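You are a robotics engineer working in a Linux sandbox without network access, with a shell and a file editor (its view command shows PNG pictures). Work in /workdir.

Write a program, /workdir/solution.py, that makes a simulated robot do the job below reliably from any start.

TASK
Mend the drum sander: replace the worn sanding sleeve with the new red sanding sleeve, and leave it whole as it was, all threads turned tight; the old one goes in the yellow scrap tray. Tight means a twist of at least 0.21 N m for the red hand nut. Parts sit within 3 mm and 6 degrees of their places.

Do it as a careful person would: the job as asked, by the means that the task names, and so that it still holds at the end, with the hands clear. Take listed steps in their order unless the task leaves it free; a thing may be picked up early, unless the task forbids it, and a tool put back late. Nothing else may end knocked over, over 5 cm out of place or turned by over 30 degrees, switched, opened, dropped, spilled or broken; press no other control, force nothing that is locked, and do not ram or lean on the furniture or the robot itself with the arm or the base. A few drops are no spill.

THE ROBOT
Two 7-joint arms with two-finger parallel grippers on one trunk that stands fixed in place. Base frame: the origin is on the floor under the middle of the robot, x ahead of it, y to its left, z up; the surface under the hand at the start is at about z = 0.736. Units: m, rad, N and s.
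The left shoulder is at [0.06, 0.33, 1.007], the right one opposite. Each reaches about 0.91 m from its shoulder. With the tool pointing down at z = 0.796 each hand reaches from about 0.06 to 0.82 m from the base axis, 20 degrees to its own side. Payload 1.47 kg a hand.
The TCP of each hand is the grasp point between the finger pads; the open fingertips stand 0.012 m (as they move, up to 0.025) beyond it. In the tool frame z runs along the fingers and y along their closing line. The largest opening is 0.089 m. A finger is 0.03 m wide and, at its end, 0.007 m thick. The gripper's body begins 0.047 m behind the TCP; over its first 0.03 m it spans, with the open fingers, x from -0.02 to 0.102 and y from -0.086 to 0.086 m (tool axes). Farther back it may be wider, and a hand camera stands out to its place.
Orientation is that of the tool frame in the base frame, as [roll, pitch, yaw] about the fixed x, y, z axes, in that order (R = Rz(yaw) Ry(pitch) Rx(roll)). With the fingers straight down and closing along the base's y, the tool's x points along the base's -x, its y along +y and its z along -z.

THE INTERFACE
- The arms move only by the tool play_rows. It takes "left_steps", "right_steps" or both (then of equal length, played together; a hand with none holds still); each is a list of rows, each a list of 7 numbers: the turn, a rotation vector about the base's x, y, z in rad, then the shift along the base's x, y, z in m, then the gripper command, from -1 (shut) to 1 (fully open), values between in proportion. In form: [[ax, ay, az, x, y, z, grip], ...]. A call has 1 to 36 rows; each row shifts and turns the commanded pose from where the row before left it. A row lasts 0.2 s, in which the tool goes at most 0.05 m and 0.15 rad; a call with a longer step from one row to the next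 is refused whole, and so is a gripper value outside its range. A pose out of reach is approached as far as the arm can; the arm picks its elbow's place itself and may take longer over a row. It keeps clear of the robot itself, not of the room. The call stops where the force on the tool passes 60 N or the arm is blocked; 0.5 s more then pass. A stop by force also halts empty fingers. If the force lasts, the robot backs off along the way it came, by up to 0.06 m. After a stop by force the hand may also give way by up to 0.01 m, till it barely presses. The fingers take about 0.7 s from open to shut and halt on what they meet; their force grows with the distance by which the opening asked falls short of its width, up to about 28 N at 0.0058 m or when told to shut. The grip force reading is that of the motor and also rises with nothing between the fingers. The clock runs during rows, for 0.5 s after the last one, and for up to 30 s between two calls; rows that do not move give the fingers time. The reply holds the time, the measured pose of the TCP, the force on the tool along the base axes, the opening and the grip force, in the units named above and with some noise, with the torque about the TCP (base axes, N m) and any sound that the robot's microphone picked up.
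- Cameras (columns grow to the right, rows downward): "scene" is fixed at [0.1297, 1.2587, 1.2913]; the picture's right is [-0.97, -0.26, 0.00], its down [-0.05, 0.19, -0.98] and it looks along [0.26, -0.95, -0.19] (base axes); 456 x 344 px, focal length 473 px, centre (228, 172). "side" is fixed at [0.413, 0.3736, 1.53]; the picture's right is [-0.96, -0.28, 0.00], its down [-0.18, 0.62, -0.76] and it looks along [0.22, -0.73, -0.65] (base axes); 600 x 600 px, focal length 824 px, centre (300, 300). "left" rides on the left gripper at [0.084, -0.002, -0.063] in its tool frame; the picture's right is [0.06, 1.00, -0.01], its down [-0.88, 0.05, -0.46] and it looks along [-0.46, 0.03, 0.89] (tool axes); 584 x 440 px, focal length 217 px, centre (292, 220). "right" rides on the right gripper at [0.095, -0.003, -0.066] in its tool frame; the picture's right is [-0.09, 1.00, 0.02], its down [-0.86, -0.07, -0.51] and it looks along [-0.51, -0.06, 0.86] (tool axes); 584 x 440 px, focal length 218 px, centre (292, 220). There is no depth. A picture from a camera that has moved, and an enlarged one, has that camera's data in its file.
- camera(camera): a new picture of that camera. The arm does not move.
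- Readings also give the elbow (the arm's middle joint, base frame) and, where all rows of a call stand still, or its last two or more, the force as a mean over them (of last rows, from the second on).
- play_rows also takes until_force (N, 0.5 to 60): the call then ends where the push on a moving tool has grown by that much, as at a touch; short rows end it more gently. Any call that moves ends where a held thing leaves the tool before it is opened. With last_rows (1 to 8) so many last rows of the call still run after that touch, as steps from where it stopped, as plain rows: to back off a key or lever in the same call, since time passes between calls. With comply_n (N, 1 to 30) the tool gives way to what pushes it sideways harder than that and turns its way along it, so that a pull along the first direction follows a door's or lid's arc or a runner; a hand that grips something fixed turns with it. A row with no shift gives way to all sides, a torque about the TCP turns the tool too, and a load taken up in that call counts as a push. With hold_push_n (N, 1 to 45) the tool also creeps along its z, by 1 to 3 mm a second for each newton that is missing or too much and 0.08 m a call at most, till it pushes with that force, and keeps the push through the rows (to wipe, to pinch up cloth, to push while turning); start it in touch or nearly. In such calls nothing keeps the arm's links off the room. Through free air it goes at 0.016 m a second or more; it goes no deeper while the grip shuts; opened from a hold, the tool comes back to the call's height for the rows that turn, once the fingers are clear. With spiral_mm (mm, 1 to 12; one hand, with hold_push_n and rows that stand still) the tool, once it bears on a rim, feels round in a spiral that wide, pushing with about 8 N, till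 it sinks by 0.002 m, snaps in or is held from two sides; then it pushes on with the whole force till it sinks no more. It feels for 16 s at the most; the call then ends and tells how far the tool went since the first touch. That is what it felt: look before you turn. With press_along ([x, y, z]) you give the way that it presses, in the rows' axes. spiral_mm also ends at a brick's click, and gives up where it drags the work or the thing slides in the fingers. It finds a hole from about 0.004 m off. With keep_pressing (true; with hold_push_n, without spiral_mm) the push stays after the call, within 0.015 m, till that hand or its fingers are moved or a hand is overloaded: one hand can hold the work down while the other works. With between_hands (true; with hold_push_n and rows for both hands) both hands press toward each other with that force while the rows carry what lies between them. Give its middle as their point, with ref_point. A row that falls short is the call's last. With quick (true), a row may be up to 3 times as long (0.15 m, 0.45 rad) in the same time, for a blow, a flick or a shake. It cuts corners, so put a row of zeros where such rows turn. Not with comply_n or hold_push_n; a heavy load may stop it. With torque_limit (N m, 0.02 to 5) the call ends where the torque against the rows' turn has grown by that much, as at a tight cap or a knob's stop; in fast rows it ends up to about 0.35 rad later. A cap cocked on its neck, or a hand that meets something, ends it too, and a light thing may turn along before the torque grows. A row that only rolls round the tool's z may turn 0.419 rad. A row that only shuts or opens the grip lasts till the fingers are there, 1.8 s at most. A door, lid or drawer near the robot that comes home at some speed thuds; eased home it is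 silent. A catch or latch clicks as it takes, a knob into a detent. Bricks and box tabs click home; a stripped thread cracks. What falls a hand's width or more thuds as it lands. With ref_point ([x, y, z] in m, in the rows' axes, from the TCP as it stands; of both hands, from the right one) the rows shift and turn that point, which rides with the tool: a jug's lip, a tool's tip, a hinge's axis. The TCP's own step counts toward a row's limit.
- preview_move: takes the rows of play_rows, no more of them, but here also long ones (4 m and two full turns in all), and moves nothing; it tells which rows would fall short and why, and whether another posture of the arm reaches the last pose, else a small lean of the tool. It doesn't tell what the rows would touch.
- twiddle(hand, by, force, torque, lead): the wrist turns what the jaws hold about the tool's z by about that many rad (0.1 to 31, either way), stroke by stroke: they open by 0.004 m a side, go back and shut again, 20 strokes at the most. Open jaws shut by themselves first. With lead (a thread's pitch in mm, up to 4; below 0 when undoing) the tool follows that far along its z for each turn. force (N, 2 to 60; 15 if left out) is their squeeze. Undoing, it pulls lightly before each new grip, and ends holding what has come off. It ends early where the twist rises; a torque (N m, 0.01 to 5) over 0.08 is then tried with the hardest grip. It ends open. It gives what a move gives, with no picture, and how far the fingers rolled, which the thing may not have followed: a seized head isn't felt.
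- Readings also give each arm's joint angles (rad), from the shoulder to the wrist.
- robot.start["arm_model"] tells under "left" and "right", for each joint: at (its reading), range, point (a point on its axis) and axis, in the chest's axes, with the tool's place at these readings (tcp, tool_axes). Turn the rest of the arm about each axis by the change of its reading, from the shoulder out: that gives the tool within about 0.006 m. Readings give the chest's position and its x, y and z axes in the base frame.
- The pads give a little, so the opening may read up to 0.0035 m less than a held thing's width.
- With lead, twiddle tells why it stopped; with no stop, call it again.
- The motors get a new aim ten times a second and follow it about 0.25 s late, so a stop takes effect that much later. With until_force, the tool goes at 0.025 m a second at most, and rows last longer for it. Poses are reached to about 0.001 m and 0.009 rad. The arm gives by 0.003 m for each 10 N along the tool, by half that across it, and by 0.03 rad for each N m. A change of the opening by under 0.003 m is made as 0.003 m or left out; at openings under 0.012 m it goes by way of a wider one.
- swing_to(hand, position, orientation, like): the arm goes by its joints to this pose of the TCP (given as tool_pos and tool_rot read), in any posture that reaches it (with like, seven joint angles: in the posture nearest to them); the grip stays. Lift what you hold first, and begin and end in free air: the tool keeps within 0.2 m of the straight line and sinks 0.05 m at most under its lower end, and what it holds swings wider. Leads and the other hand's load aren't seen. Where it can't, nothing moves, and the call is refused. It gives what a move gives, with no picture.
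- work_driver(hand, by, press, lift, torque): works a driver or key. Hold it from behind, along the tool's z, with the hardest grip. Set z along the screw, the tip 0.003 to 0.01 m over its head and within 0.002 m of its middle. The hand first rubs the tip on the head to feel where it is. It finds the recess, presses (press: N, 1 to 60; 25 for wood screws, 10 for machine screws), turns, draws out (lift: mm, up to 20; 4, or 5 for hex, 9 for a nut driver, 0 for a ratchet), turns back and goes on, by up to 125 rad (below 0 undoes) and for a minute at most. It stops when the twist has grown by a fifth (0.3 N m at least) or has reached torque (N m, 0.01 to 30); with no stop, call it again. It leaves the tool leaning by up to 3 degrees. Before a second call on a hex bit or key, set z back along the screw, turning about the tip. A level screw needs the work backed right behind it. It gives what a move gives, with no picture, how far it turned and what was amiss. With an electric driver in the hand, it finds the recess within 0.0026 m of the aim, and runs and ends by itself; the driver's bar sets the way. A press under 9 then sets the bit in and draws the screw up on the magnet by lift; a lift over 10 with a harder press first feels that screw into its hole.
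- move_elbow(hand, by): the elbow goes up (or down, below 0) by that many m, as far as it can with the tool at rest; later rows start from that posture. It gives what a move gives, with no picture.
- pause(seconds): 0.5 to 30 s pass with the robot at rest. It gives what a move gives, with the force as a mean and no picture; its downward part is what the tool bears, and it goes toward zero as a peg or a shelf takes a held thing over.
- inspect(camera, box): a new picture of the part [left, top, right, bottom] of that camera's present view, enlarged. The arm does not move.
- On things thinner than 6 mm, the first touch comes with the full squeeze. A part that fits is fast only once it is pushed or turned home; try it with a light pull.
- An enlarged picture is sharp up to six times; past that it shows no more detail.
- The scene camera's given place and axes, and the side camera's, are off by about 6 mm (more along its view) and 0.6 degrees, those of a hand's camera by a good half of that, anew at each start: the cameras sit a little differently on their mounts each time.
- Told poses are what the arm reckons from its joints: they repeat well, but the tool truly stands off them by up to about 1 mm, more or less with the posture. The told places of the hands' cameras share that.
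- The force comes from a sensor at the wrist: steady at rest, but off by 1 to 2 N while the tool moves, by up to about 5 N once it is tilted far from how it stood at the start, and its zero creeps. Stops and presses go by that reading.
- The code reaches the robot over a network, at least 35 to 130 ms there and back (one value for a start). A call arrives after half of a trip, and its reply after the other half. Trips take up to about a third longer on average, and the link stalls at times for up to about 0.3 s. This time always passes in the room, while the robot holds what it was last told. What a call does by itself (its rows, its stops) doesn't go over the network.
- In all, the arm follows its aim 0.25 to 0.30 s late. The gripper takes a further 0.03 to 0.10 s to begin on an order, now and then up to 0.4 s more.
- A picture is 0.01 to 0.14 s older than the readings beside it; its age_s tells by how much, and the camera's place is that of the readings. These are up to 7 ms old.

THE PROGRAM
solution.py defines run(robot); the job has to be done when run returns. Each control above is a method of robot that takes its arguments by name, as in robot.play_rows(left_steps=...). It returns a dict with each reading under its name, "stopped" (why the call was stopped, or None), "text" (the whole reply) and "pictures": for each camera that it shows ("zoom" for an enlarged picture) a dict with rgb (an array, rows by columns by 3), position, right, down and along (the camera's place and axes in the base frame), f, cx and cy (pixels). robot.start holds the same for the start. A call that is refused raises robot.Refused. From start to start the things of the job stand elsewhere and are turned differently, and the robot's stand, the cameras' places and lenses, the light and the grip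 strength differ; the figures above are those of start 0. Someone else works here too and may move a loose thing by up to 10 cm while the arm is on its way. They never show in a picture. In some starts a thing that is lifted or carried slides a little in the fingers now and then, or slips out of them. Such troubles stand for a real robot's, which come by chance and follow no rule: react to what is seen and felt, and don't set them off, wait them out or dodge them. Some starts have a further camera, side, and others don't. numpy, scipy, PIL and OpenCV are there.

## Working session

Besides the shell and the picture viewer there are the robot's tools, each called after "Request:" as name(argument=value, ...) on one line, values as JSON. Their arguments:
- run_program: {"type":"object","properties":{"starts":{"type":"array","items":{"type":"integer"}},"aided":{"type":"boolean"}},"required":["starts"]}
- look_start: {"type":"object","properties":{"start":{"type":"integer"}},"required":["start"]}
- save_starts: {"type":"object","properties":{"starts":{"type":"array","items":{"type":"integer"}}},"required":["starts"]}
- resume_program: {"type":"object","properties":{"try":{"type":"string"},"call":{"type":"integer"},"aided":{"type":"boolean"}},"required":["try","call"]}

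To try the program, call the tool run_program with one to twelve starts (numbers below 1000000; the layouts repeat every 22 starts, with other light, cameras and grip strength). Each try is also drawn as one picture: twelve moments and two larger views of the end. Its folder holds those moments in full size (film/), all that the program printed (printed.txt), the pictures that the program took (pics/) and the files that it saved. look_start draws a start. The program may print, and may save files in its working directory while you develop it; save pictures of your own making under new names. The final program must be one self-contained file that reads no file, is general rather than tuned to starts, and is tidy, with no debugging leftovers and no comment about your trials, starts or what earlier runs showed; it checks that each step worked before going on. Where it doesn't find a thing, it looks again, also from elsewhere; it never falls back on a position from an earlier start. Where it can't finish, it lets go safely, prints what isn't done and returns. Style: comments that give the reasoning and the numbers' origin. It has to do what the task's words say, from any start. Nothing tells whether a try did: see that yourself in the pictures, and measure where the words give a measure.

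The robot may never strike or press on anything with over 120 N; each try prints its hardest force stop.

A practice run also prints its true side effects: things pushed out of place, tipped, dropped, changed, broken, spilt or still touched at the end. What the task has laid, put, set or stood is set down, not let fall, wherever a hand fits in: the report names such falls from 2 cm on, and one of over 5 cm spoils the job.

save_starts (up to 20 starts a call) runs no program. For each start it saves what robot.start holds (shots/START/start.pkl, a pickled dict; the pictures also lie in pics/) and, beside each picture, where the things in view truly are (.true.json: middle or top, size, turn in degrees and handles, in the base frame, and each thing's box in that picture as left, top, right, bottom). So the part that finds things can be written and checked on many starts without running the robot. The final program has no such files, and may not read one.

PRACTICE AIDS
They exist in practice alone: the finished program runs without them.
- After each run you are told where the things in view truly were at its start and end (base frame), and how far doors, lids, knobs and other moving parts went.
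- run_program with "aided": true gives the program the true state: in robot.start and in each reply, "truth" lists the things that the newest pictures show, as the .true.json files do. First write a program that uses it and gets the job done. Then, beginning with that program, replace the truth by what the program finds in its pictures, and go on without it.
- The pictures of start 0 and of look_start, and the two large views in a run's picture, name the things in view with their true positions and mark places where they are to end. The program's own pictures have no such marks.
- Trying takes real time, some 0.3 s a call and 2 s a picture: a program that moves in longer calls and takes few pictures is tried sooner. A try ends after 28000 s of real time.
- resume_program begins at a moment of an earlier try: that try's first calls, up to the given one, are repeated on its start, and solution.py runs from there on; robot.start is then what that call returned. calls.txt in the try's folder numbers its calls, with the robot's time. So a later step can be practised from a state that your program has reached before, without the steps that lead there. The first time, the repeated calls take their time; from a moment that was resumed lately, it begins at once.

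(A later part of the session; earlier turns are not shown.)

```bash
cd /workdir && cat src/h_scout.py src/i_hands.py
```

```text
# ------------------------------------------------------------ finding things

# True fits give 0.6 to 1, wood grain and shadows up to 0.3, and the edges of
# another round part up to 0.6.
GOOD_MATCH, OWN_MATCH, SURE_MATCH = 0.45, 0.6, 0.72


class Scout(Workplace):
    """Finds the things: at first all of them, later those that went astray."""

    def __init__(self, robot):
        super().__init__(robot)
        self.first_views, self.first_parts = [], []

    def look_along(self, tools):
        """Pictures from stations, while nothing is known of the bench yet.

        The elbow is swung inward, away from any wall beside the robot.
        """
        views = []
        for tool, posture in zip(tools, self.arm.chain.solve(stacked(tools), swing=-0.8)[0]):
            if not self.arm.swing(tool, posture):
                raise Trouble("the arm found no way to a viewpoint")
            views.append(self.camera.look())
        return views

    def look_from(self, tool):
        self.go_to_best([tool])
        return self.camera.look()

    def survey(self, offset):
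        """Calibrate the camera, map the bench and find the things on it."""
        def stations(y):
            return [self.camera.tool_for(np.add([x, y, 1.2], offset)) for x in (0.50, 0.58, 0.66)]

        # The stations lie before the robot's chest, well over all that
        # stands on the table.
        self.arm.set_fingers(0.0)
        rows = [self.look_along(stations(y)[::way])[::way] for y, way in ((0.10, 1), (-0.08, -1), (-0.26, 1))]
        self.camera.calibrate(sum(rows, []))
        self.map_bench(rows)
        # One more row to the right, as far as the wall has proved to allow.
        for y in (-0.46, -0.40):
            if self.planner.merits(stations(y), 0.0, 0.0, []).min() > 0.027:
                rows.append([self.look_from(tool) for tool in stations(y)])
                self.map_bench(rows)
                break

        views = sum(rows, [])
        self.find_sander(views)
        self.find_new_sleeve(views)
        spots = self.colour_spots(views, "yellow", TRAY_TOP, 0.06)
        if not spots or not self.sight_tray(views, spots[0], reach=0.03):
            raise Trouble("the scrap tray is not in sight")
        self.bench.forget(self.spindle.middle, 0.085, 0.25)
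        self.bench.forget(self.parts["new sleeve"].middle, 0.055, 0.10)
        self.bench.forget(self.tray.middle, 0.105, 0.06)
        self.first_views = views
        self.first_parts = [part.at(part.pose) for part in self.others()]

    def map_bench(self, rows):
        self.bench = Bench([pair for row in rows for pair in zip(row, row[1:])])
        self.planner = Planner(self.arm, self.camera, self.bench)

    def colour_spots(self, views, colour, height, radius, weight=1.0):
        """The likeliest places of a thing at a height: only there do all the
        views agree on its colour."""
        points = self.bench.points(height, split=2)
        score = disc_mean(colour_share(views, colour, points, 3), radius / 0.005) * weight
        return [points[cell] for cell in peaks(score, 0.02)]

    def find_sander(self, views):
        """The sander is the red nut that stands over a blue plate."""
        plate = disc_mean(colour_share(views, "blue", self.bench.points(PLATE_TOP, split=2), 3), 12)
        guesses = [guess for spot in self.colour_spots(views, "red", 0.168, 0.018, plate)[:2]
                   for sink in np.arange(0.003, 0.028, 0.004)
                   for guess in self.nut.at(Pose(spot - sink * UP, UPRIGHT), 0.95).spins()]
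        nut, match = fit(best_guess(guesses, views, grid(0.009, 0.0015)), views, [0.003] * 3 + [0, 0, 0.2, 0])
        if match < 0.3:
            raise Trouble("the sander is not in sight")
        self.nut.found_at(nut.pose)
        self.place_sander(np.r_[nut.pose.pos[:2], self.bench.table], 0.95)
        self.plate, _ = find_square(views, "blue", self.spindle.pose.pos + PLATE_TOP * UP, 0.0,
                                    [0.95 * PLATE_HALF], self.others())

    def find_new_sleeve(self, views):
        sleeve = self.parts["new sleeve"]
        guesses = [sleeve.at(Pose(spot - 0.03 * UP, UPRIGHT))
                   for spot in self.colour_spots(views, "red", 0.03, 0.035)[:4]]
        found, match = fit(best_guess(guesses, views, grid(0.024, 0.0015)), views, [0.003] * 3 + [0] * 4)
        if match < 0.35:
            raise Trouble("the new sleeve is not in sight")
        sleeve.found_at(found.pose)

    def sight_tray(self, views, near, reach, least=0.25):
        """Look for the tray within reach of a place; tells whether at least
        that share of it shows there."""
        tray, share = find_square(views, "yellow", near, reach, TRAY_HALVES, self.others())
        if share > least:
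            self.tray = tray
        return share > least

    def confirm(self, part, reach=0.02):
        """Look whether the part lies about where it is thought to.  Its exact
        place is taken over, or else it counts as lost."""
        view = self.camera.look_closely(part.middle, min(part.radius, 0.03) + reach + 0.015)
        others = self.others(part)
        guess = best_guess(part.spins(), [view], grid(reach, MM), others)
        found, match = fit(guess, [view], [0.003, 0.003, 0.0003, 0, 0, 0.2, 0], others)
        part.lost = match < GOOD_MATCH
        if not part.lost:
            part.pose = found.pose
        return not part.lost

    def look_from_two_sides(self, spot):
        """Two enlarged pictures of a spot, from far enough apart to give its depth."""
        over = np.r_[spot[:2], self.bench.table + 0.36]
        near, wide = (spot + 0.01 * UP + grid(reach, reach / 4) for reach in (0.02, 0.1))
        places, tools, hidden = [], [], []
        for radius, angle, lean in product((0.07, 0.14), range(0, 360, 30), (5, 20)):
            place = over + turn(angle * DEG * UP) @ [radius, 0, 0]
            places.append(place)
            tools.append(self.camera.tool_for(place, bearing(place), lean * DEG))
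            hidden.append(np.any([other.hides(near, place) for other in self.others()], axis=0).mean()
                          + fingers_hide(tools[-1].to_own(wide), self.camera.place, 0.0).mean())
        views, dislikes = [], 0.05 * np.array(hidden)
        for _ in range(2):
            self.tried.append(self.go_to_best(tools, dislikes))
            views.append(self.camera.look_closely(spot + 0.01 * UP, 0.125))
            dislikes = dislikes + (0.17 - length(places - views[-1].camera.pos)).clip(0)
        return views

    def guesses_round(self, part, spot, views):
        """The likeliest poses of a part: flat within 11 cm of a spot, or any
        way up within 5 cm."""
        others = self.others(part)
        if length((spot - self.spindle.middle)[:2]) < 0.05:
            # It may have come back onto the spindle, at any height.
            heights = np.arange(self.seat(part)[2] - MM, self.spindle_top + 2 * MM, 1.5 * MM)
            ways = [way for height in heights
                    for way in part.at(Pose(np.r_[self.spindle.middle[:2], height], UPRIGHT)).spins()]
            play = (part.rings[0].bore - 4) * MM
            yield best_guess(ways, views, grid(play, MM), others)
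        # Flat, propped on an edge, on its side, and upside down where that differs.
        for tilt in (0, 20, 90, 160, 180)[:5 if len(part.rings) > 1 else 3]:
            if tilt % 180:
                turns, tiles = range(0, 360, 12), grid(0.034, 0.033)
            else:
                turns, tiles = range(0, 60 if part is self.nut else 1, 10), grid(0.1, 0.033)
            ways = [part.resting(spot + tile, turn(angle * DEG * UP) @ turn([tilt * DEG, 0, 0]))
                    for tile in tiles for angle in turns]
            # One picture gives the line of sight, both give the depth along it.
            for view in views:
                for guess in ranked(ways, [view], grid(0.017, 1.5 * MM), others, spacing=3)[:20]:
                    depths = np.outer(np.arange(-15, 40) * MM, unit(view.camera.pos - guess.middle))
                    guess = best_guess([guess], views, depths, others)
                    if not guess.clashes(others):
                        yield guess
                        break

    def sightings(self, part, spot):
        """Look for a part round a spot: each pose that could be it, with its match."""
        views, others = self.look_from_two_sides(spot), self.others(part)
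        for guess in self.guesses_round(part, spot, views):
            found, match = fit(guess, views, [0.003] * 3 + [0.15] * 3 + [0], others)
            if match < OWN_MATCH or found.clashes(others):
                continue
            # The two sleeves differ in colour only.
            red = np.concatenate([view.is_colour("red", view.outline(found, others)[1]) for view in views])
            if part.rings is not SLEEVE or (red.mean() > 0.25) == (part.name == "new sleeve"):
                yield found.pose, match

    def likely_spots(self, part):
        """Where a lost part may be: on top of the sander, under its last known
        place, or wherever the table looks other than in the survey."""
        if length((part.middle - self.spindle.middle)[:2]) < 0.12:
            yield self.seat(part) - 0.01 * UP
        yield np.r_[part.middle[:2], self.bench.table]
        points, known = self.bench.points(0.008, split=2), self.first_parts + self.others()
        changes = np.array([change(old, new, points, known) for old, new in self.revisit(self.first_views)])
        share = np.nansum(changes, axis=0) / (np.isfinite(changes).sum(axis=0) + 0.5)
        low = self.bench.top & (self.bench.heights < 5)
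        score = disc_mean(share * np.kron(low, np.ones((2, 2))), part.radius / 0.005)
        score /= 1 + length(points - part.middle) / 0.5
        yield from (points[cell] - 0.008 * UP for cell in peaks(score, 0.03)[:6])

    def revisit(self, views):
        """Each view with a new one from the same place, where the hand can still get there."""
        pairs = []
        for view in views:
            with suppress(NoWay):
                pairs.append((view, self.look_from(view.tool)))
        return pairs

    def seek(self, part):
        """Find a lost part; a doubtful sighting counts only if no better one turns up."""
        self.arm.set_fingers(0.0)
        seen = []
        for spot in self.likely_spots(part):
            with suppress(NoWay):
                seen += self.sightings(part, spot)
            if any(match > SURE_MATCH for _, match in seen):
                break
        if not seen:
            raise Missing("it is nowhere to be seen")
        part.found_at(max(seen, key=lambda sighting: sighting[1])[0])


# ---------------------------------------------------------- taking, putting

# Beyond these leans the camera, or the hand's back, would meet the table.
LEANS = np.array([-20, 60]) * DEG
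SLEEVE_SQUEEZE = 3.3 * MM  # gives about 10 N, under which a sleeve stays round


def righting(part, rot):
    """The turn about the closing line that sets a held part most nearly
    upright, and the tilt that is then left."""
    needed = np.arctan2(np.cross(part.axis, UP) @ rot[:, 1], part.axis[2])
    turns = np.clip(needed + 2 * np.pi * np.array([0, -1, 1]), *(LEANS - lean_of(rot)))
    left = abs(wrapped(needed - turns))
    return turns[left.argmin()], left.min()


class Handler(Scout):
    """Takes parts and puts them down."""

    def opening_for(self, part):
        """Fingers open this far pass the part with 7 mm a side."""
        return (2 * part.radius if part is self.nut else HANDLING[part.name].width * part.mm) + 0.014

    def grip_pose(self, part, heading, lean):
        """The tool pose that takes a part.

        The more the hand leans, the nearer an upright part's axis runs to the
        fingers' low corner, for only that corner reaches down beside it.  The
        nut stays farther in, since two of its lobes have to meet each pad.
        """
        how, rot = HANDLING[part.name], attitude(heading, lean)
        tip, slope = fingertip(how.width * part.mm), abs(np.sin(lean))
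        if part.tilt > 45 * DEG:
            room = part.middle[2] - part.lowest - 0.002 - FINGER_HALF_WIDTH * slope
            return Pose(part.middle - rot @ [0, 0, tip - min(0.012, room / np.cos(lean))], rot)
        across = FINGER_HALF_WIDTH * np.clip(lean / DEG / (45 if part.rings is NUT else 20), -1, 1)
        height = how.tips * part.mm + (FINGER_HALF_WIDTH - abs(across)) * slope
        return Pose(part.pose.to_base(height * UP) - rot @ [-across, 0, tip], rot)

    def lean_for(self, part):
        """The least lean with which the part can be handled at the spindle."""
        seated, least = part.at(Pose(self.seat(part), UPRIGHT)), HANDLING[part.name].lean * DEG
        for lean in least + np.arange(0, 22, 3) * DEG:
            tool = self.grip_pose(seated, bearing(seated.middle), lean)
            if spare_reach(tool.shifted((self.lift_at(seated.pose.pos) + 0.01) * UP)) > 0.006:
                break
        return lean

    def across_flats(self, heading, rounding=np.round):
        """The nearest heading at which each pad meets two lobes of the nut."""
        lobe = np.arctan2(self.nut.pose.rot[1, 0], self.nut.pose.rot[0, 0])
        return lobe + rounding((heading - lobe) / (60 * DEG)) * 60 * DEG

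    def squared_up(self, part, heading):
        """The nearest heading at which the shutting fingers leave the part unturned."""
        return self.across_flats(heading) if part is self.nut and part.lies_flat else heading

    def approach(self, part):
        """Go over a part, and return the tool pose that takes it."""
        facing, wanted = bearing(part.middle), self.lean_for(part)
        if not part.lies_flat:
            # The fingers have to close along its one level diameter.
            headings = np.arctan2(part.axis[1], part.axis[0]) + np.array([0, np.pi])
        else:
            headings = self.squared_up(part, facing) + np.arange(-165, 181, 15) * DEG
        leans = wanted + np.array([0, 5, 10]) * DEG
        if not self.on_spindle(part.middle):
            leans = np.r_[leans, np.linspace(*LEANS, 8)]
        tools, dislikes = [], []
        for heading in headings:
            for lean in leans:
                tools.append(self.grip_pose(part, heading, lean))
                swing, tilt = righting(part, tools[-1].rot)
                awkward = min(abs(lean + swing - wanted), 0.25) + 0.2 * tilt
                awkward += 0.3 * abs(self.squared_up(part, heading) - heading)
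                dislikes.append(0.004 * abs(wrapped(heading - facing)) + 0.1 * awkward)
        return self.go_to_best(tools, np.array(dislikes), self.lift_for(part), part.middle)

    def lift_for(self, part):
        return max(self.lift_at(np.r_[part.middle[:2], part.lowest]),
                   0.0 if self.on_spindle(part.middle) else 0.045)

    def take(self, part):
        """Take a part off the spindle or up from where it lies."""
        self.arm.set_fingers(self.opening_for(part))
        planned = part.middle
        tool = self.approach(part)
        if not self.on_spindle(planned):
            if not self.confirm(part) or length(part.middle - planned) > 0.008:
                raise Trouble("it is not where it was")
        self.tried.append(tool)
        tool, lift = self.grip_pose(part, heading_of(tool.rot), lean_of(tool.rot)), self.lift_for(part)
        self.arm.settle(tool.shifted(lift * UP))
        self.come_down_on(part, tool)
        self.grasp(part)
        self.rise(lift)
        self.tried.pop()

    def come_down_on(self, part, tool):
        """Lower the open fingers round a part.

        The washer and the flange leave no room for error in height, so for
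        them the fingertips feel the table, or the washer's face on the hub.
        """
        arm, how = self.arm, HANDLING[part.name]
        on_hub = part.rings is WASHER and self.on_spindle(part.middle)
        by_touch = on_hub or part.height < 0.01 and not self.on_spindle(part.middle)
        if on_hub:
            arm.set_fingers(2 * part.radius - 0.011)
        # The tips come forward as the fingers shut.
        gain = (fingertip(how.width * part.mm) - fingertip(arm.opening)) * -tool.rot[2, 2]
        error = 0.0
        if arm.feel(tool.pos[2] - 0.006 * by_touch):
            error = arm.tool.pos[2] + gain + 0.7 * MM - on_hub * part.height - tool.pos[2]
            if error > (0.004 if by_touch and not on_hub else 0.007):
                raise Trouble("the fingers met something on the way down")
        if on_hub:
            arm.go(arm.aim.shifted(0.003 * UP))
            arm.set_fingers(self.opening_for(part))
            self.correct_heights(error)
        elif by_touch:
            part.pose = part.pose.shifted(error * UP)
        if by_touch or error > 0:
            arm.settle(tool.shifted(error * UP), tolerance=(1.5, 1.5, 0.35))

    def grasp(self, part):
        arm, width = self.arm, HANDLING[part.name].width * part.mm
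        arm.set_fingers(width - SLEEVE_SQUEEZE if part.rings is SLEEVE else 0.0)
        if arm.squeeze < 3 or not width - 0.004 < arm.opening < self.opening_for(part) - 0.012:
            part.lost = True
            raise Trouble("the fingers did not get it")
        arm.least_opening = arm.opening - 0.008
        self.hold = part, arm.tool

    def let_go(self):
        part, self.hold = self.load, None
        self.arm.set_fingers(self.opening_for(part))

    def rise(self, lift):
        """Go straight up; a part that catches on the spindle is not forced."""
        if self.arm.feel(self.arm.tool.pos[2] + lift, force=10):
            raise Trouble("something catches on the way up")

    def measure_load(self):
        """See how the part sits in the fingers now; returns the picture, if it shows that."""
        part, tool = self.load, self.arm.tool
        closing = tool.rot[:, 1]
        view = self.camera.look_closely(part.middle, min(part.radius, 0.03) + 0.02)
        centred = part.pose.shifted(-closing * tool.to_own(part.middle)[1])
        pivot = tool.to_base([0, 0, fingertip(self.arm.opening)])
        # Between two flat pads it can only slide along them and swing.
        for most, reach, least in ((12, 0.012, OWN_MATCH), (88, 0.024, GOOD_MATCH)):
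            guesses = [part.at(centred.turned(swing * DEG * closing, pivot))
                       for swing in range(-most, most + 1, 4)]
            guess = best_guess(guesses, [view], grid(reach, MM, tool.rot.T[::2]), [self.spindle])
            guess = best_guess(guess.spins(), [view], grid(0.002, MM, tool.rot.T[::2]), [self.spindle])
            found, match = fit(guess, [view], [0.003] * 3 + [0.03] * 3 + [0], [self.spindle])
            if match > least:
                part.pose = found.pose
                return view
        return None

    def tool_for(self, foot, heading=None):
        """The tool pose that has the held part on that point, as upright as may be."""
        part, tool = self.load, self.arm.tool
        swing, _ = righting(part, tool.rot)
        goal = tool.turned(tool.rot[:, 1] * swing * (abs(swing) > 2 * DEG), part.middle)
        if heading is not None:
            goal = goal.turned((heading - heading_of(goal.rot)) * UP, part.middle)
        turned = part.at(part.pose.carried(tool, goal))
        base = turned.pose.pos if turned.tilt < 5 * DEG else np.r_[turned.middle[:2], turned.lowest]
        return goal.shifted(foot - base)

    def ways_to_put(self, foot):
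        turns = np.arange(-120, 121, 15) * DEG
        return [self.tool_for(foot, bearing(foot) + angle) for angle in turns], 0.004 * abs(turns)

    def carry_over(self, foot):
        self.go_to_best(*self.ways_to_put(foot), self.lift_at(foot), foot, self.opening_for(self.load))

    def parking_spot(self, part):
        """A bare spot near the sander with room for the part and the hand."""
        spots = self.bench.points(0.0).reshape(-1, 3)
        room = self.bench.bare_radius().ravel()
        for post in self.posts():
            room = np.minimum(room, length(spots[:, :2] - [post.x, post.y]) - post.radius)
        room = np.minimum(room, length((spots - self.tray.middle)[:, :2]) - self.tray.half)
        room -= max(part.radius, self.opening_for(part) / 2 + 0.01)
        # The arm works best some 0.55 m from its shoulder.
        span = length((spots - SHOULDER)[:, :2])
        appeal = (np.minimum(room, 0.04) - 0.05 * length(spots - self.spindle.pose.pos)
                  - 0.3 * np.maximum(abs(span - 0.55) - 0.07, 0))
        options = []
        while len(options) < 10 and room.max() > 0.005:
            best = np.where(room > 0.005, appeal, -np.inf).argmax()
            tools, dislikes = self.ways_to_put(spots[best])
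            merits = self.planner.merits(tools, 0.08, self.opening_for(part), self.posts())
            options.append((appeal[best] + (merits - dislikes).max(), best))
            room[length(spots - spots[best]) < 0.04] = 0
        if not options:
            raise Trouble("there is no free spot on the table")
        return spots[max(options)[1]]

    def lower_load(self, height, force):
        """Lower the held part toward a height; tells whether it met anything."""
        return self.arm.feel(self.arm.tool.pos[2] + height - self.load.lowest, force)

    def set_down(self, spot):
        """Lower the held part, which is over spot, until it stands."""
        def is_down():
            # Fingers that lean far may reach the table a little before the part.
            corner = arm.tool.to_base([-FINGER_HALF_WIDTH, 0, fingertip(arm.opening)])[2]
            return np.clip(corner, self.load.lowest - 0.008, self.load.lowest) < spot[2] + 0.005

        arm, part = self.arm, self.load
        self.measure_load()
        arm.go(self.tool_for(spot + 0.07 * UP))
        touched = self.lower_load(spot[2] - 0.012, force=3)
        if not is_down():
            # A touch too high up may only mean that the part has slid meanwhile.
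            self.measure_load()
        if not (touched and is_down()):
            self.bench.shun(spot)
            raise Trouble("it did not come down where it should")
        self.let_go()
        self.rise(self.lift_at(spot))
        part.lost = part.tilt > 10 * DEG
        if not part.lost:
            part.pose = Pose(np.r_[part.pose.pos[:2], spot[2]], turn(np.cross(part.axis, UP)) @ part.pose.rot)
        if part.lost or not self.confirm(part):
            raise Trouble("it does not stand upright where it was put")

    def park(self, part):
        spot = self.parking_spot(part)
        self.carry_over(spot)
        self.set_down(spot)

    def scrap(self, part):
        """Stand the held part in the middle of the tray."""
        def floor():
            return np.r_[self.tray.middle[:2], self.bench.table + TRAY_FLOOR]

        def tray_in_sight():
            # From this close, fingers and sleeve hide most of it.
            return self.sight_tray([self.camera.look()], self.tray.middle, reach=0.11, least=0.1)

        planned = floor()
        self.carry_over(planned)
        if not tray_in_sight() or length(floor() - planned) > 0.015:
            views = [view for _, view in self.revisit(self.first_views[1::3])]
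            if not views or not self.sight_tray(views, self.tray.middle, reach=0.4):
                raise Trouble("the scrap tray is not in sight")
            self.carry_over(floor())
        self.set_down(floor())
        if not tray_in_sight() or self.tray.margin(part.middle) < part.radius - 0.005:
            raise Trouble("it does not stand in the scrap tray")

    def line_up(self):
        """Hold the part upright and on the axis, just over the spindle."""
        part = self.load
        for _ in range(4):
            view = self.measure_load()
            if not view:
                raise Trouble("it cannot be made out in the fingers")
            if part.rings is SLEEVE:
                # The drum shows through the sleeve, so the camera's errors drop out.
                guess = best_guess([self.drum], [view], grid(0.004, MM), [part, self.spindle])
                drum, match = fit(guess, [view], [0.003, 0.003, 0.002] + [0] * 4, [part, self.spindle])
                if match > GOOD_MATCH:
                    self.drum.pose = Pose(np.r_[drum.middle[:2], self.drum.pose.pos[2]], UPRIGHT)
            if not self.well_held():
                raise Trouble("it has slid in the fingers")
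            axis = (self.drum if part.rings is SLEEVE else self.spindle).pose.pos
            goal, before = self.tool_for(np.r_[axis[:2], self.spindle_top + 0.008]), self.arm.tool
            self.arm.settle(goal, tolerance=(0.35, 0.35, 2.0))
            if (length((goal.pos - before.pos)[:2]) < 0.002
                    and length(turn_between(before.rot, goal.rot)) < 3 * DEG):
                return

    def well_held(self):
        """Whether the load sits about as it has to for work at the spindle."""
        part = self.load
        seated = part.at(Pose(self.seat(part), UPRIGHT))
        tool = self.tool_for(seated.pose.pos)
        lean = lean_of(tool.rot)
        return (righting(part, self.arm.tool.rot)[1] < DEG and -4 * DEG < lean - self.lean_for(part) < 14 * DEG
                and abs(tool.pos[2] - self.grip_pose(seated, 0, lean).pos[2] - 0.003) < 0.007)

    def is_seated(self, part):
        return length(part.pose.pos - self.seat(part)) < 0.003 and part.tilt < 4 * DEG

    def mount(self, part):
        """Slide the held part down the spindle onto its seat."""
        seat = self.seat(part)
        self.carry_over(seat)
        self.line_up()
        for _ in range(4):
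            self.lower_load(seat[2] - 0.006, force=5)
            if self.load.pose.pos[2] > seat[2] + 0.003:
                self.measure_load()
            if self.load.pose.pos[2] < seat[2] + 0.003:
                break
            self.arm.feel_round(8)
        else:
            raise Trouble("it does not go down to its seat")
        self.let_go()
        part.pose = Pose(seat, UPRIGHT)
        self.rise(self.lift_at(seat))
        if not self.confirm(part, reach=0.003):
            raise Trouble("it is not to be seen on its seat")
```

View /workdir/runs/019_start110/film.png

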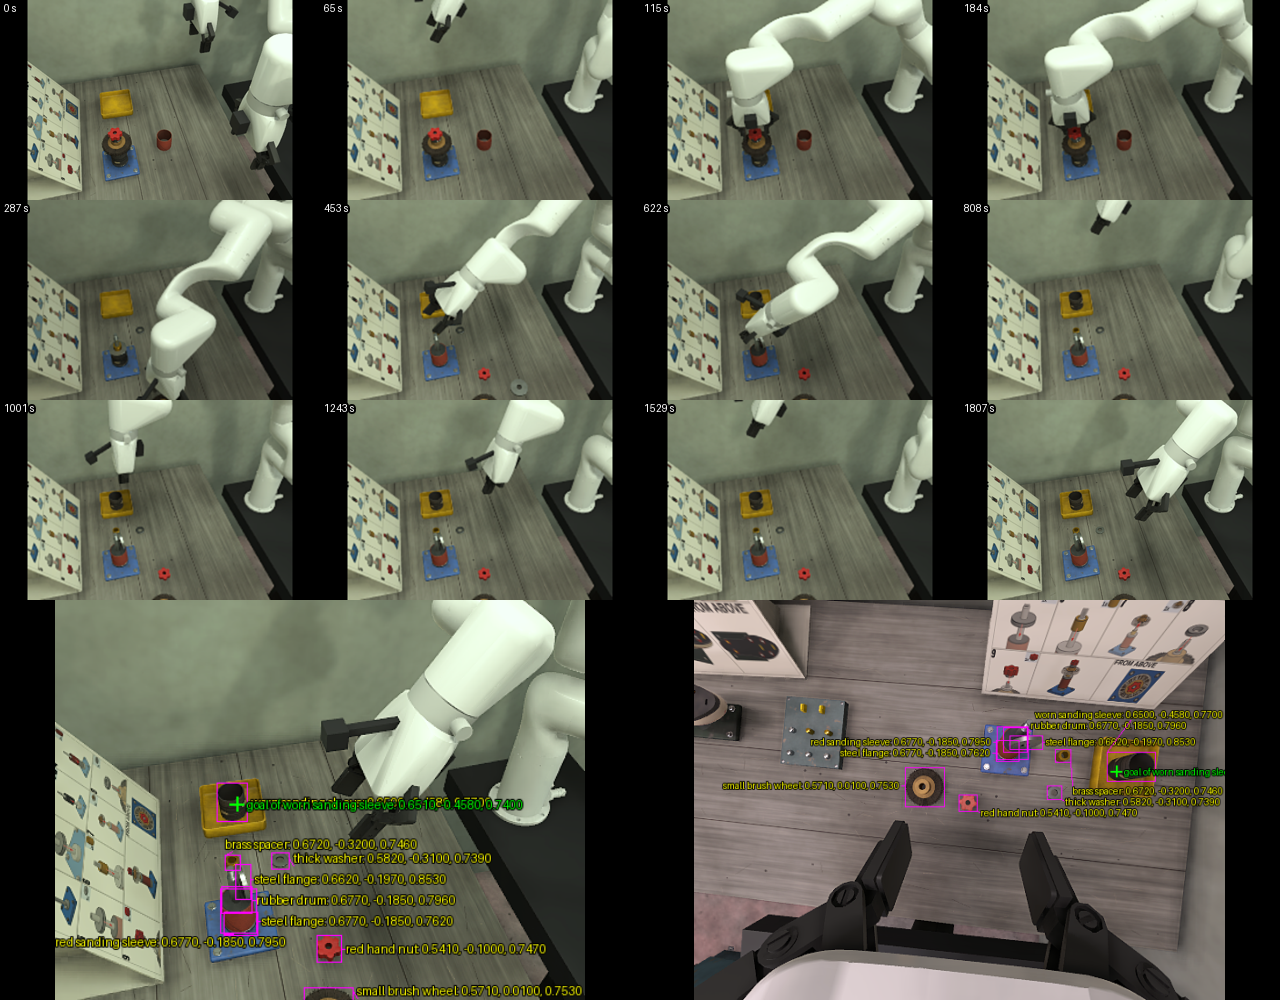

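```bash
cd /workdir && ls runs/019_start110/ && ls runs/019_start110/pics | wc -l && sed -n 255,330p runs/019_start110/calls.txt | cut -c1-220
```

```text
calls.txt
film
film.png
pics
printed.txt
solution.py
582
255 465.3 s play_rows
256 466.3 s play_rows
257 468.1 s play_rows
258 472.9 s play_rows
259 473.1 s inspect
260 475.2 s play_rows
261 477.5 s swing_to
262 479.3 s play_rows
263 479.4 s inspect
264 480.6 s play_rows
265 481.7 s play_rows
266 482.7 s play_rows
267 483.7 s play_rows
268 484.8 s play_rows
269 485.8 s play_rows
270 486.9 s play_rows
271 492.6 s play_rows
272 493.4 s play_rows
273 495.7 s play_rows
274 496.7 s play_rows
275 502.1 s play_rows
276 503.8 s play_rows
277 505.1 s play_rows
278 506.1 s play_rows
279 508.1 s swing_to
280 509.1 s play_rows
281 509.2 s inspect
282 511.5 s swing_to
283 513.5 s play_rows
284 513.7 s inspect
285 519.5 s play_rows
286 521.1 s swing_to
287 522.1 s play_rows
288 522.2 s inspect
289 524.2 s swing_to
290 525.3 s play_rows
291 525.4 s inspect
292 532.6 s swing_to
293 533.6 s play_rows
294 533.7 s camera
295 535.0 s swing_to
296 536.0 s play_rows
297 536.1 s camera
298 537.5 s swing_to
299 538.5 s play_rows
300 538.6 s camera
301 540.0 s play_rows
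302 541.7 s swing_to
303 542.7 s play_rows
304 542.8 s camera
305 544.2 s swing_to
306 545.3 s play_rows
307 545.4 s camera
308 546.7 s swing_to
309 547.7 s play_rows
310 547.8 s camera
311 549.8 s swing_to
312 550.9 s play_rows
313 551.0 s camera
314 552.3 s swing_to
315 553.3 s play_rows
316 553.5 s camera
317 555.5 s swing_to
318 556.6 s play_rows
319 556.7 s camera
320 558.8 s swing_to
321 560.6 s play_rows
322 560.7 s camera
323 562.2 s swing_to
324 563.3 s play_rows
325 563.4 s camera
326 564.9 s swing_to
327 565.9 s play_rows
328 566.0 s camera
329 574.8 s swing_to
330 575.8 s play_rows
```

```bash
cd /workdir && cat src/e_arm.py src/g_place.py
```

```text
# ------------------------------------------------------------------- the arm

# Lengths read off robot.start["arm_model"].
SHOULDER = np.array([0.06, -0.33, 1.007])
ARM_LENGTH = 0.645   # shoulder to wrist, nearly stretched
HAND_LENGTH = 0.247  # wrist to TCP, along the tool
WRIST_OFFSET = 0.076  # wrist to the tool's axis


def bearing(point):
    return np.arctan2(point[1] - SHOULDER[1], point[0] - SHOULDER[0])


def spare_reach(tool):
    shoulder = np.einsum("...i,...ij->...j", SHOULDER - tool.pos, tool.rot)
    return ARM_LENGTH - np.hypot(length(shoulder[..., :2]) - WRIST_OFFSET, shoulder[..., 2] + HAND_LENGTH)


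class Chain:
    """The arm's links; works on many postures at once."""

    def __init__(self, start, side):
        model = start["arm_model"][side]
        chest = Pose(np.array(start["chest position"]), np.transpose(start["chest axes"]))
        self.zero, self.limits = np.array(model["at"]), np.transpose(model["range"])
        self.points, self.axes = chest.to_base(model["point"]), unit(model["axis"] @ chest.rot.T)
        self.tool = Pose(chest.to_base(model["tcp"]), chest.rot @ np.transpose(model["tool_axes"]))

    def unfold(self, postures):
        """The tool's poses, and a point on each joint's axis and that axis."""
        shift, rot = np.zeros((len(postures), 3)), np.tile(UPRIGHT, (len(postures), 1, 1))
        points, axes = [], []
        for point, axis, angles in zip(self.points, self.axes, (postures - self.zero).T):
            points.append(rot @ point + shift)
            axes.append(rot @ axis)
            rot = turn(axes[-1] * angles[:, None]) @ rot
            shift = points[-1] - rot @ point
        tools = Pose(rot @ self.tool.pos + shift, rot @ self.tool.rot)
        return tools, np.stack(points, axis=1), np.stack(axes, axis=1)

    def follow(self, postures, goals, rounds=3):
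        """Bring the tool to the goals with the least joint motion, as the
        robot does in rows.  Returns the postures, and which are sound."""
        for _ in range(rounds):
            tools, points, axes = self.unfold(postures)
            errors = np.c_[goals.pos - tools.pos, turn_between(tools.rot, goals.rot)]
            effects = np.concatenate([np.cross(axes, tools.pos[:, None] - points), axes], axis=2)
            damped = np.swapaxes(effects, 1, 2) @ effects + 2e-4 * np.eye(6)
            steps = (effects @ np.linalg.solve(damped, errors[..., None]))[..., 0]
            postures = postures + steps / np.maximum(1, abs(steps).max(axis=1) / 0.3)[:, None]
        within = (postures > self.limits[0] + 0.1) & (postures < self.limits[1] - 0.1)
        return postures, within.all(axis=1) & (length(errors) < 0.005)

    def solve(self, goals, swing=0.0):
        """Postures with the elbow up, or swung aside, and the wrist unwound."""
        facing = bearing((goals.pos - HAND_LENGTH * goals.rot[:, :, 2]).T)
        rots = np.moveaxis(goals.rot, 0, -1)
        seeds = np.broadcast_arrays(facing + swing, 0.3, -swing, 2.0, 0.0,
                                    1.0 - 1.3 * lean_of(rots), wrapped(facing - heading_of(rots)))
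        return self.follow(np.transpose(seeds), goals, rounds=25)


class Arm:
    """One arm: its latest readings and its moves.

    Rows are steps from the commanded pose, so that is kept as aim; the
    measured pose, tool, scatters round it by half a millimetre.
    """

    def __init__(self, robot, side):
        self.robot, self.side = robot, side
        self.chain = Chain(robot.start, side)
        self.asked_opening = WIDEST
        self.least_opening = 0.0  # under this, what was held is gone
        self._read(robot.start)

    def _read(self, reply, aim=None):
        """Take in a reply; returns why the arm stopped early, if it did."""
        def reading(name):
            return np.array(reply[f"{self.side}_{name}"])

        self.tool = Pose(reading("tool_pos"),
                         Rotation.from_euler("xyz", reading("tool_rot")).as_matrix())
        self.force, self.moment = reading("contact_force"), reading("moment")
        self.opening, self.squeeze = float(reading("gripper_width")), float(reading("grasp_force"))
        self.joints = reading("joint angles")
        stop = reply.get("stopped") or ("out of reach" if "out of reach" in reply["text"] else None)
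        self.aim = self.tool if stop or aim is None else aim
        gone = self.opening < self.least_opening or self.squeeze < 1.5 or "left the tool" in str(stop)
        if self.least_opening and gone:
            raise Dropped("it slipped out of the fingers")
        return stop

    def play(self, poses, **options):
        """Go through the poses; returns why the arm stopped early, if it did."""
        grip = 2 * self.asked_opening / WIDEST - 1
        for first in range(0, len(poses), 36):
            part = poses[first:first + 36]
            rows = [np.r_[turn_between(a.rot, b.rot), b.pos - a.pos, grip].tolist()
                    for a, b in zip([self.aim] + part, part)]
            try:
                reply = self.robot.play_rows(**{f"{self.side}_steps": rows}, **options)
            except self.robot.Refused as refusal:
                raise Trouble(str(refusal)) from refusal
            stop = self._read(reply, part[-1])
            if stop:
                return stop
        return None

    def rest(self, seconds=0.5):
        self._read(self.robot.pause(seconds=seconds), self.aim)

    def go(self, goal):
        """Move straight through free air."""
        for _ in range(3):
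            stop = self.play(line(self.aim, goal) + [goal])
            if stop:
                raise Trouble(stop)
            if length(self.tool.pos - goal.pos) < 1.5 * MM:
                return
            self.aim = self.tool

    def swing(self, goal, posture):
        """Move through free air by the joints, into a chosen posture; tells
        whether the robot found a way."""
        try:
            reply = self.robot.swing_to(
                hand=self.side, position=goal.pos.tolist(), like=posture.tolist(),
                orientation=Rotation.from_matrix(goal.rot).as_euler("xyz").tolist())
        except self.robot.Refused:
            return False
        stop = self._read(reply, goal)
        if stop:
            raise Trouble(stop)
        return True

    def settle(self, goal, tolerance=(0.5, 0.5, 1.0)):
        """Go to a pose, and try to come within so many mm along each axis."""
        self.go(goal)
        for _ in range(6):
            error = self.tool.pos - goal.pos
            if length(error / tolerance) < MM:
                break
            self.aim = self.aim.shifted(0.5 * error)
            self.go(goal)

    def feel(self, height, force=4.0):
        """Take the TCP straight up or down to a height, or until something
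        resists; tells whether it did.

        The reading wavers by 1 to 2 N in motion, so a stop counts only if it
        comes again at the same place.
        """
        start, last = self.aim, None
        for _ in range(5):
            end = start.shifted((height - start.pos[2]) * UP)
            stop = self.play(line(self.aim, end, step=0.004), until_force=force)
            if not stop:
                return False
            if "as was asked" not in stop:
                raise Trouble(stop)
            self.aim = start.shifted((self.tool.pos[2] - start.pos[2]) * UP)
            if last is not None and abs(self.tool.pos[2] - last) < 0.5 * MM:
                break
            last = self.tool.pos[2]
        return True

    def feel_round(self, force):
        """Push down and search in a spiral for the place where it sinks in."""
        self.play([self.aim] * 5, hold_push_n=force, press_along=[0, 0, -1], spiral_mm=3)
        self.aim = self.tool

    def set_fingers(self, opening):
        self.asked_opening, self.least_opening = min(opening, WIDEST), 0.0
        self.play([self.aim] * 2)


class Camera:
    """The camera on an arm's hand."""

    def __init__(self, robot, arm):
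        self.robot, self.arm = robot, arm
        self.first = View(robot.start["pictures"][arm.side], arm.tool, arm.opening)
        self.place = self.first.tool.to_own(self.first.told.pos)
        self.error, self.white = np.zeros(6), None

    def _view(self, picture):
        view = View(picture, self.arm.tool, self.arm.opening)
        view.calibrate(self.error)
        view.white = self.white
        return view

    def calibrate(self, views):
        self.arm.set_fingers(0.06)
        finger_view = self.look_closely(self.arm.tool.pos, 0.055)
        self.arm.set_fingers(0.0)
        self.error = bracket_error(views, finger_view)
        # Most of what the hand sees is the grey table.
        self.white = np.median([view.rgb[::4, ::4] for view in views], axis=(0, 1, 2))
        for view in views:
            view.calibrate(self.error)
            view.white = self.white

    def tool_for(self, place, heading=0.0, lean=33 * DEG):
        """The tool pose for a place of the camera; at this lean it looks straight down."""
        rot = attitude(heading, lean)
        return Pose(place - rot @ self.place, rot)

    def look(self):
        return self._view(self.robot.camera(camera=self.arm.side)["pictures"][self.arm.side])

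    def look_closely(self, middle, radius):
        """An enlarged picture of a ball of room."""
        tool, first = self.arm.tool, self.first
        ball = middle + radius * np.vstack([UPRIGHT, -UPRIGHT]) @ tool.rot.T
        pixels = first.project(first.tool.to_base(tool.to_own(ball)))
        half = first.size / 2 * np.clip((np.ptp(pixels, axis=0) / first.size).max(), 1 / 6, 0.9)
        centre = np.clip(pixels.mean(axis=0), half, first.size - half)
        box = [int(edge) for edge in np.r_[centre - half, centre + half]]
        return self._view(self.robot.inspect(camera=self.arm.side, box=box)["pictures"]["zoom"])


# ------------------------------------------------------------- what is where

# Heights over the table in mm at scale 1.
SPINDLE = [Ring(7.75, 0, 0, 158.0), Ring(6.0, 0, 158.0, 176.5)]
PITCH = 1.75 * MM  # M12 coarse
SAME_PLACE = 0.019  # a sleeve that hangs on the spindle is off its axis by this at most
PLATE_HALF, PLATE_TOP = 0.062, 0.011
TRAY_HALVES, TRAY_TOP, TRAY_FLOOR = np.arange(0.058, 0.074, 0.0025), 0.025, 0.004

# How each part is handled.  seat: its foot over the table, and width: what the
# fingers span; tips: the fingertips over its foot (all mm at scale 1).
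# lean: the spindle is too long for the hand to come straight down on the
# flange and the sleeve, so it leans until the palm passes the spindle's end.
Handling = namedtuple("Handling", "rings seat width tips lean")
HANDLING = {
    "hand nut": Handling(NUT, 160.0, 40.5, 5.0, 0),
    "washer": Handling(WASHER, 154.9, 34.6, 0.8, 0),
    "brush wheel": Handling(WHEEL, 120.4, 36.7, 21.8, 0),
    "spacer": Handling(SPACER, 99.9, 27.4, 10.0, 0),
    "flange": Handling(FLANGE, 91.8, 59.1, 0.5, 39),
    "worn sleeve": Handling(SLEEVE, 30.7, 55.9, 39.0, 49),
    "new sleeve": Handling(SLEEVE, 30.7, 55.9, 39.0, 49),
}


class Workplace:
    """Keeps track of the things, and moves the hand among them."""

    def __init__(self, robot):
        self.robot = robot
        self.arm = Arm(robot, "right")
        self.camera = Camera(robot, self.arm)
        self.bench = self.planner = self.plate = self.tray = None
        self.parts = {name: Part(name, how.rings) for name, how in HANDLING.items()}
        self.nut = self.parts["hand nut"]
        self.spindle, self.drum = Part("spindle", SPINDLE), Part("drum", DRUM)
        self.hold = None  # the held part, and the tool's pose that goes with its pose
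        self.tried = []  # tool poses that this step has used without getting done

    @property
    def load(self):
        """The held part, brought up to the hand's present pose."""
        if not self.hold:
            return None
        part, tool = self.hold
        part.pose = part.pose.carried(tool, self.arm.tool)
        self.hold = part, self.arm.tool
        return part

    @property
    def spindle_top(self):
        return self.spindle.pose.pos[2] + self.spindle.height

    def seat(self, part):
        return self.spindle.pose.pos + HANDLING[part.name].seat * part.mm * UP

    def on_spindle(self, point):
        return length((point - self.spindle.pose.pos)[:2]) < SAME_PLACE

    def lift_at(self, foot):
        """How far a part at this place has to rise to be free."""
        return (self.spindle_top + 0.012 if self.on_spindle(foot) else self.bench.table + 0.08) - foot[2]

    def others(self, part=None):
        """The other turned things whose place is known."""
        return [other for other in [*self.parts.values(), self.spindle, self.drum]
                if other is not part and not other.lost]

    def posts(self, but_at=None):
        """The things of the job as cylinders, but for the parts at one place."""
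        posts = [post for part in self.others(self.load) for post in part.posts()
                 if but_at is None or length((part.middle - but_at)[:2]) > SAME_PLACE]
        for square in filter(None, (self.plate, self.tray)):
            posts += square.posts(solid=square is self.plate)
        return posts

    def place_sander(self, foot, scale):
        """Set the whole stack by the point where its axis meets the table."""
        for part in [*self.parts.values(), self.spindle, self.drum]:
            part.scale = scale
        self.spindle.found_at(Pose(foot, UPRIGHT))
        for name in ("washer", "brush wheel", "spacer", "flange", "worn sleeve"):
            self.parts[name].found_at(Pose(self.seat(self.parts[name]), UPRIGHT))
        self.drum.found_at(self.parts["worn sleeve"].pose)

    def correct_heights(self, error):
        """A touch has shown that all lies so much higher than it looked."""
        for part in self.others():
            part.pose = part.pose.shifted(error * UP)
        self.bench.table += error
        self.camera.error[2] -= error

    def go_to_best(self, tools, dislikes=0.0, lift=0.0, work=None, opening=None):
        """Go to lift over the best of these tool poses, and return it.

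        work is the place whose parts the hand is meant to come near.
        """
        merits, postures = self.planner.rate(tools, lift, opening or self.arm.opening,
                                             self.posts(but_at=work))
        options = stacked(tools)
        for tool in self.tried:
            apart = length(options.pos - tool.pos) + 0.05 * length(turn_between(options.rot, tool.rot))
            dislikes = dislikes + 0.01 * (apart < 0.02)
        # The balls round the hand are a few millimetres too large.
        costs = dislikes - merits - 2 * merits.clip(None, 0.005)
        for row, best in sorted(np.argwhere(merits > -0.008), key=lambda cell: costs[tuple(cell)])[:40]:
            goal = tools[best].shifted(lift * UP)
            try:
                if self.planner.travel(goal, postures[row, best], self.posts(), self.load):
                    return tools[best]
            except Trouble:
                self.tried.append(tools[best])
                raise
        raise NoWay("there is no free way for the hand")
```

```bash
cd /workdir && ls runs/019_start110/pics | grep png | sed -n 60,100p | tr '\n' ' '; cat m2.py; cat dev_tail.py; cat h_drop.py
```

```text
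1113_zoom.png 1116_zoom.png 1119_zoom.png 1123_zoom.png 1129_zoom.png 1132_zoom.png 1136_zoom.png 1142_zoom.png 1146_zoom.png 1151_zoom.png 117_zoom.png 126_zoom.png 133_zoom.png 141_zoom.png 148_zoom.png 164_zoom.png 168_zoom.png 175_zoom.png 185_zoom.png 190_zoom.png 197_zoom.png 207_zoom.png 211_zoom.png 218_zoom.png 228_zoom.png 232_zoom.png 239_zoom.png 251_zoom.png 256_right.png 257_zoom.png 263_zoom.png 265_right.png 269_zoom.png 274_zoom.png 279_zoom.png 288_zoom.png 292_zoom.png 299_zoom.png 304_zoom.png 323_zoom.png 326_zoom.png import sys
from PIL import Image,ImageDraw
cols=int(sys.argv[1]); fs=sys.argv[2:]
ims=[]
for f in fs:
    im=Image.open(f).convert('RGB'); ImageDraw.Draw(im).text((5,5),'/'.join(f.split('/')[-3:]),fill=(255,255,0)); ims.append(im)
w=max(i.size[0] for i in ims);h=max(i.size[1] for i in ims)
M=Image.new('RGB',(w*cols,h*((len(ims)+cols-1)//cols)))
for k,im in enumerate(ims): M.paste(im,((k%cols)*w,(k//cols)*h))
M.save('pics/mont.png')


# ======== development logging (not part of the final program)
import pickle as _pk, time as _tm, traceback as _tb, sys as _sys
np.set_printoptions(precision=1, suppress=True, linewidth=220)
_LOG = []; _REC = dict(views=[], fits=[]); _ST = dict(truth=None, n=0, t=0)
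_NAMES = {'hand nut': 'red hand nut', 'washer': 'thick washer', 'brush wheel': 'small brush wheel', 'spacer': 'brass spacer', 'flange': 'steel flange', 'worn sleeve': 'worn sanding sleeve', 'new sleeve': 'red sanding sleeve', 'drum': 'rubber drum'}
def _log(*a): _LOG.append(' '.join(str(x) for x in a))
def _where():
    f = _sys._getframe(2); n = []
    while f:
        if f.f_globals is globals() and f.f_code.co_name[0] not in '_<' and f.f_code.co_name not in ('run', 'mend', 'play'): n.append(f.f_code.co_name)
        f = f.f_back
    return '>'.join(n[::-1][-4:])
class _Proxy:
    def __init__(s, r): s._r = r; s.start = r.start; s.Refused = r.Refused
    def __getattr__(s, name):
        def _call(**k):
            try: r = getattr(s._r, name)(**k); _ST['n'] += 1
            except s.Refused as e: _log('REFUSED', _where(), str(e)[:150], k.get('position'), np.round(k.get('like', 0), 2)); raise
            if r.get('truth') and r.get('pictures'): _ST['truth'] = r['truth']
            o = ' '.join('%s=%s' % (a[:9], b) for a, b in k.items() if not a.endswith('steps') and a not in ('press_along', 'camera', 'box', 'hand', 'position', 'orientation', 'like'))
            if 'like' in k: o = 'dq %.2f' % abs(np.array(k['like']) - r['right_joint angles']).max()
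            ex = [l[:130] for l in r['text'].split('\n') if l and not l.startswith(('left', 'right_', 'chest', 'time', 'right joints', 'truth', 'picture'))]
            if name == 'preview_move':
                if 'fall short' in r['text']: _log('  #%d preview' % _ST['n'], _where(), r['text'][:200].replace('\n', ' '))
            elif 'right_tool_pos' in r:
                R = Rotation.from_euler('xyz', r['right_tool_rot']).as_matrix(); _ST['t'] = r['time']
                _log('  #%d t%.0f' % (_ST['n'], r['time']), _where(), o, 'p', np.array(r['right_tool_pos']) * 1000, 'h%.0f l%.0f' % (heading_of(R) / DEG, lean_of(R) / DEG), 'F', np.array(r['right_contact_force']), 'Mz %.3f' % r['right_moment'][2], 'w%.1f g%.0f' % (r['right_gripper_width'] * 1000, r['right_grasp_force']), 'q', np.array(r['right_joint angles'])[[2, 4, 5, 6]], 'ey%.2f' % r['right_elbow'][1], *ex)
            return r
        return _call
_view0 = Camera._view
def _view(self, picture):
    v = _view0(self, picture); v.truth = _ST['truth']; v.idx = len(_REC['views'])
    _REC['views'].append(dict(pic={**picture, 'rgb': cv2.imencode('.png', picture['rgb'])[1]}, tool=tuple(v.tool), err=self.error.copy(), w=v.opening, truth=v.truth, n=_ST['n'], where=_where())); return v
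Camera._view = _view
_fit0 = fit
def fit(part, views, *a, **k):
    q, m = _fit0(part, views, *a, **k); e = ''; T = [t for v in views for t in (v.truth or []) if t['name'] == _NAMES.get(part.name) and 'centre' in t]
    t = min(T, key=lambda t: length(q.middle - t['centre'])) if T else None
    if t: e = 'ERR %s true tilt %s size %s' % ((q.middle - t['centre']) * 1000, t.get('tilt'), t['size'])
    _log('FIT', _where(), part.name, 'v%d' % views[-1].idx, 'm%.2f' % m, q.middle * 1000, 'tilt', q.axis[:2] / DEG, 'T%.0f' % (q.tilt / DEG), 's%.3f' % q.scale, e)
    _REC['fits'].append(dict(name=part.name, views=[v.idx for v in views], pose=tuple(q.pose), scale=q.scale, m=m, where=_where(), truth=t)); return q, m
_best0 = Job.go_to_best; _rate0 = Planner.rate; _touch0 = Job.correct_heights
def _rate(self, *a):
    r = _rate0(self, *a); _ST['merits'] = r[0].max(axis=0); return r
def _best(self, tools, *a, **k):
    t = _best0(self, tools, *a, **k); _log('MERIT %.0f of %.0f' % (1000 * _ST['merits'][[x is t for x in tools].index(True)], 1000 * _ST['merits'].max())); return t
def _touch(self, h):
    _touch0(self, h); _log('TOUCHERR %.1f' % (h * 1000))
Job.go_to_best = _best; Planner.rate = _rate; Job.correct_heights = _touch
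_run0 = run; _init0 = Job.__init__; _print0 = print
def print(*a): _log('SAY', *a); _print0(*a)
def _init(self, robot): _ST['job'] = self; _init0(self, robot)
Job.__init__ = _init
def run(robot):
    t0 = _tm.time(); c0 = _tm.process_time()
    try: _run0(_Proxy(robot))
    except Exception as e: _log(_tb.format_exc()); print('EXC', repr(e)[:200])
    finally:
        j = _ST['job']; _REC.update(error=j.camera.error, white=j.camera.white, scale=j.spindle.scale, tray=j.tray and tuple(j.tray), plate=j.plate and tuple(j.plate), parts={n: tuple(p.pose) for n, p in j.parts.items() if p.pose})
        if j.bench: _REC.update(heights=j.bench.heights, bare=j.bench.bare, table=j.bench.table)
        _log('END calls', _ST['n'], 'pics', len(_REC['views']), 'sim', _ST['t'], 'real %.0f cpu %.0f' % (_tm.time() - t0, _tm.process_time() - c0), 'cam', j.camera.place * 1000, j.camera.error * 1000)
        open('log.txt', 'w').write('\n'.join(_LOG) + '\n'); _pk.dump(_REC, open('rec.pkl', 'wb'))


# ---- practice harness: open the fingers in mid-air to test the recovery
_carry0 = Job.carry_over; _H = {}
def _carry(self, foot):
    part, arm = self.load, self.arm; origin = part.middle
    if not _H:
        rng = _H['rng'] = np.random.default_rng(int(abs(self.camera.place[0]) * 1e7))
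        _H['plan'] = {str(n) for n in rng.choice(list(HANDLING), 3, False, p=[.25, .15, .1, .25, .15, 0, .1])}
    rng = _H['rng']
    _carry0(self, foot)
    if part.name not in _H['plan'] or not self.on_spindle(foot): return
    _H['plan'].remove(part.name); _log('HARNESS drop', part.name)
    way = unit((origin - foot) * [1, 1, 0]); far = rng.uniform(.005, .03) if rng.random() < .4 else rng.uniform(.05, .13)
    arm.go(arm.aim.shifted(far * way)); _print0('HARNESS drops it %.0f mm off the axis' % (far * 1000))
    self.load; arm.asked_opening = WIDEST
    arm.play([arm.aim.shifted(-k * .002 * way) for k in range(1, 4)] + [arm.aim.shifted(-.006 * way)] * 2)
Job.carry_over = _carry
_said = []
def print(*a):
    _log('SAY', *a); _said.append(a)
    if _said.count(a) < 3: _print0(*a)
```

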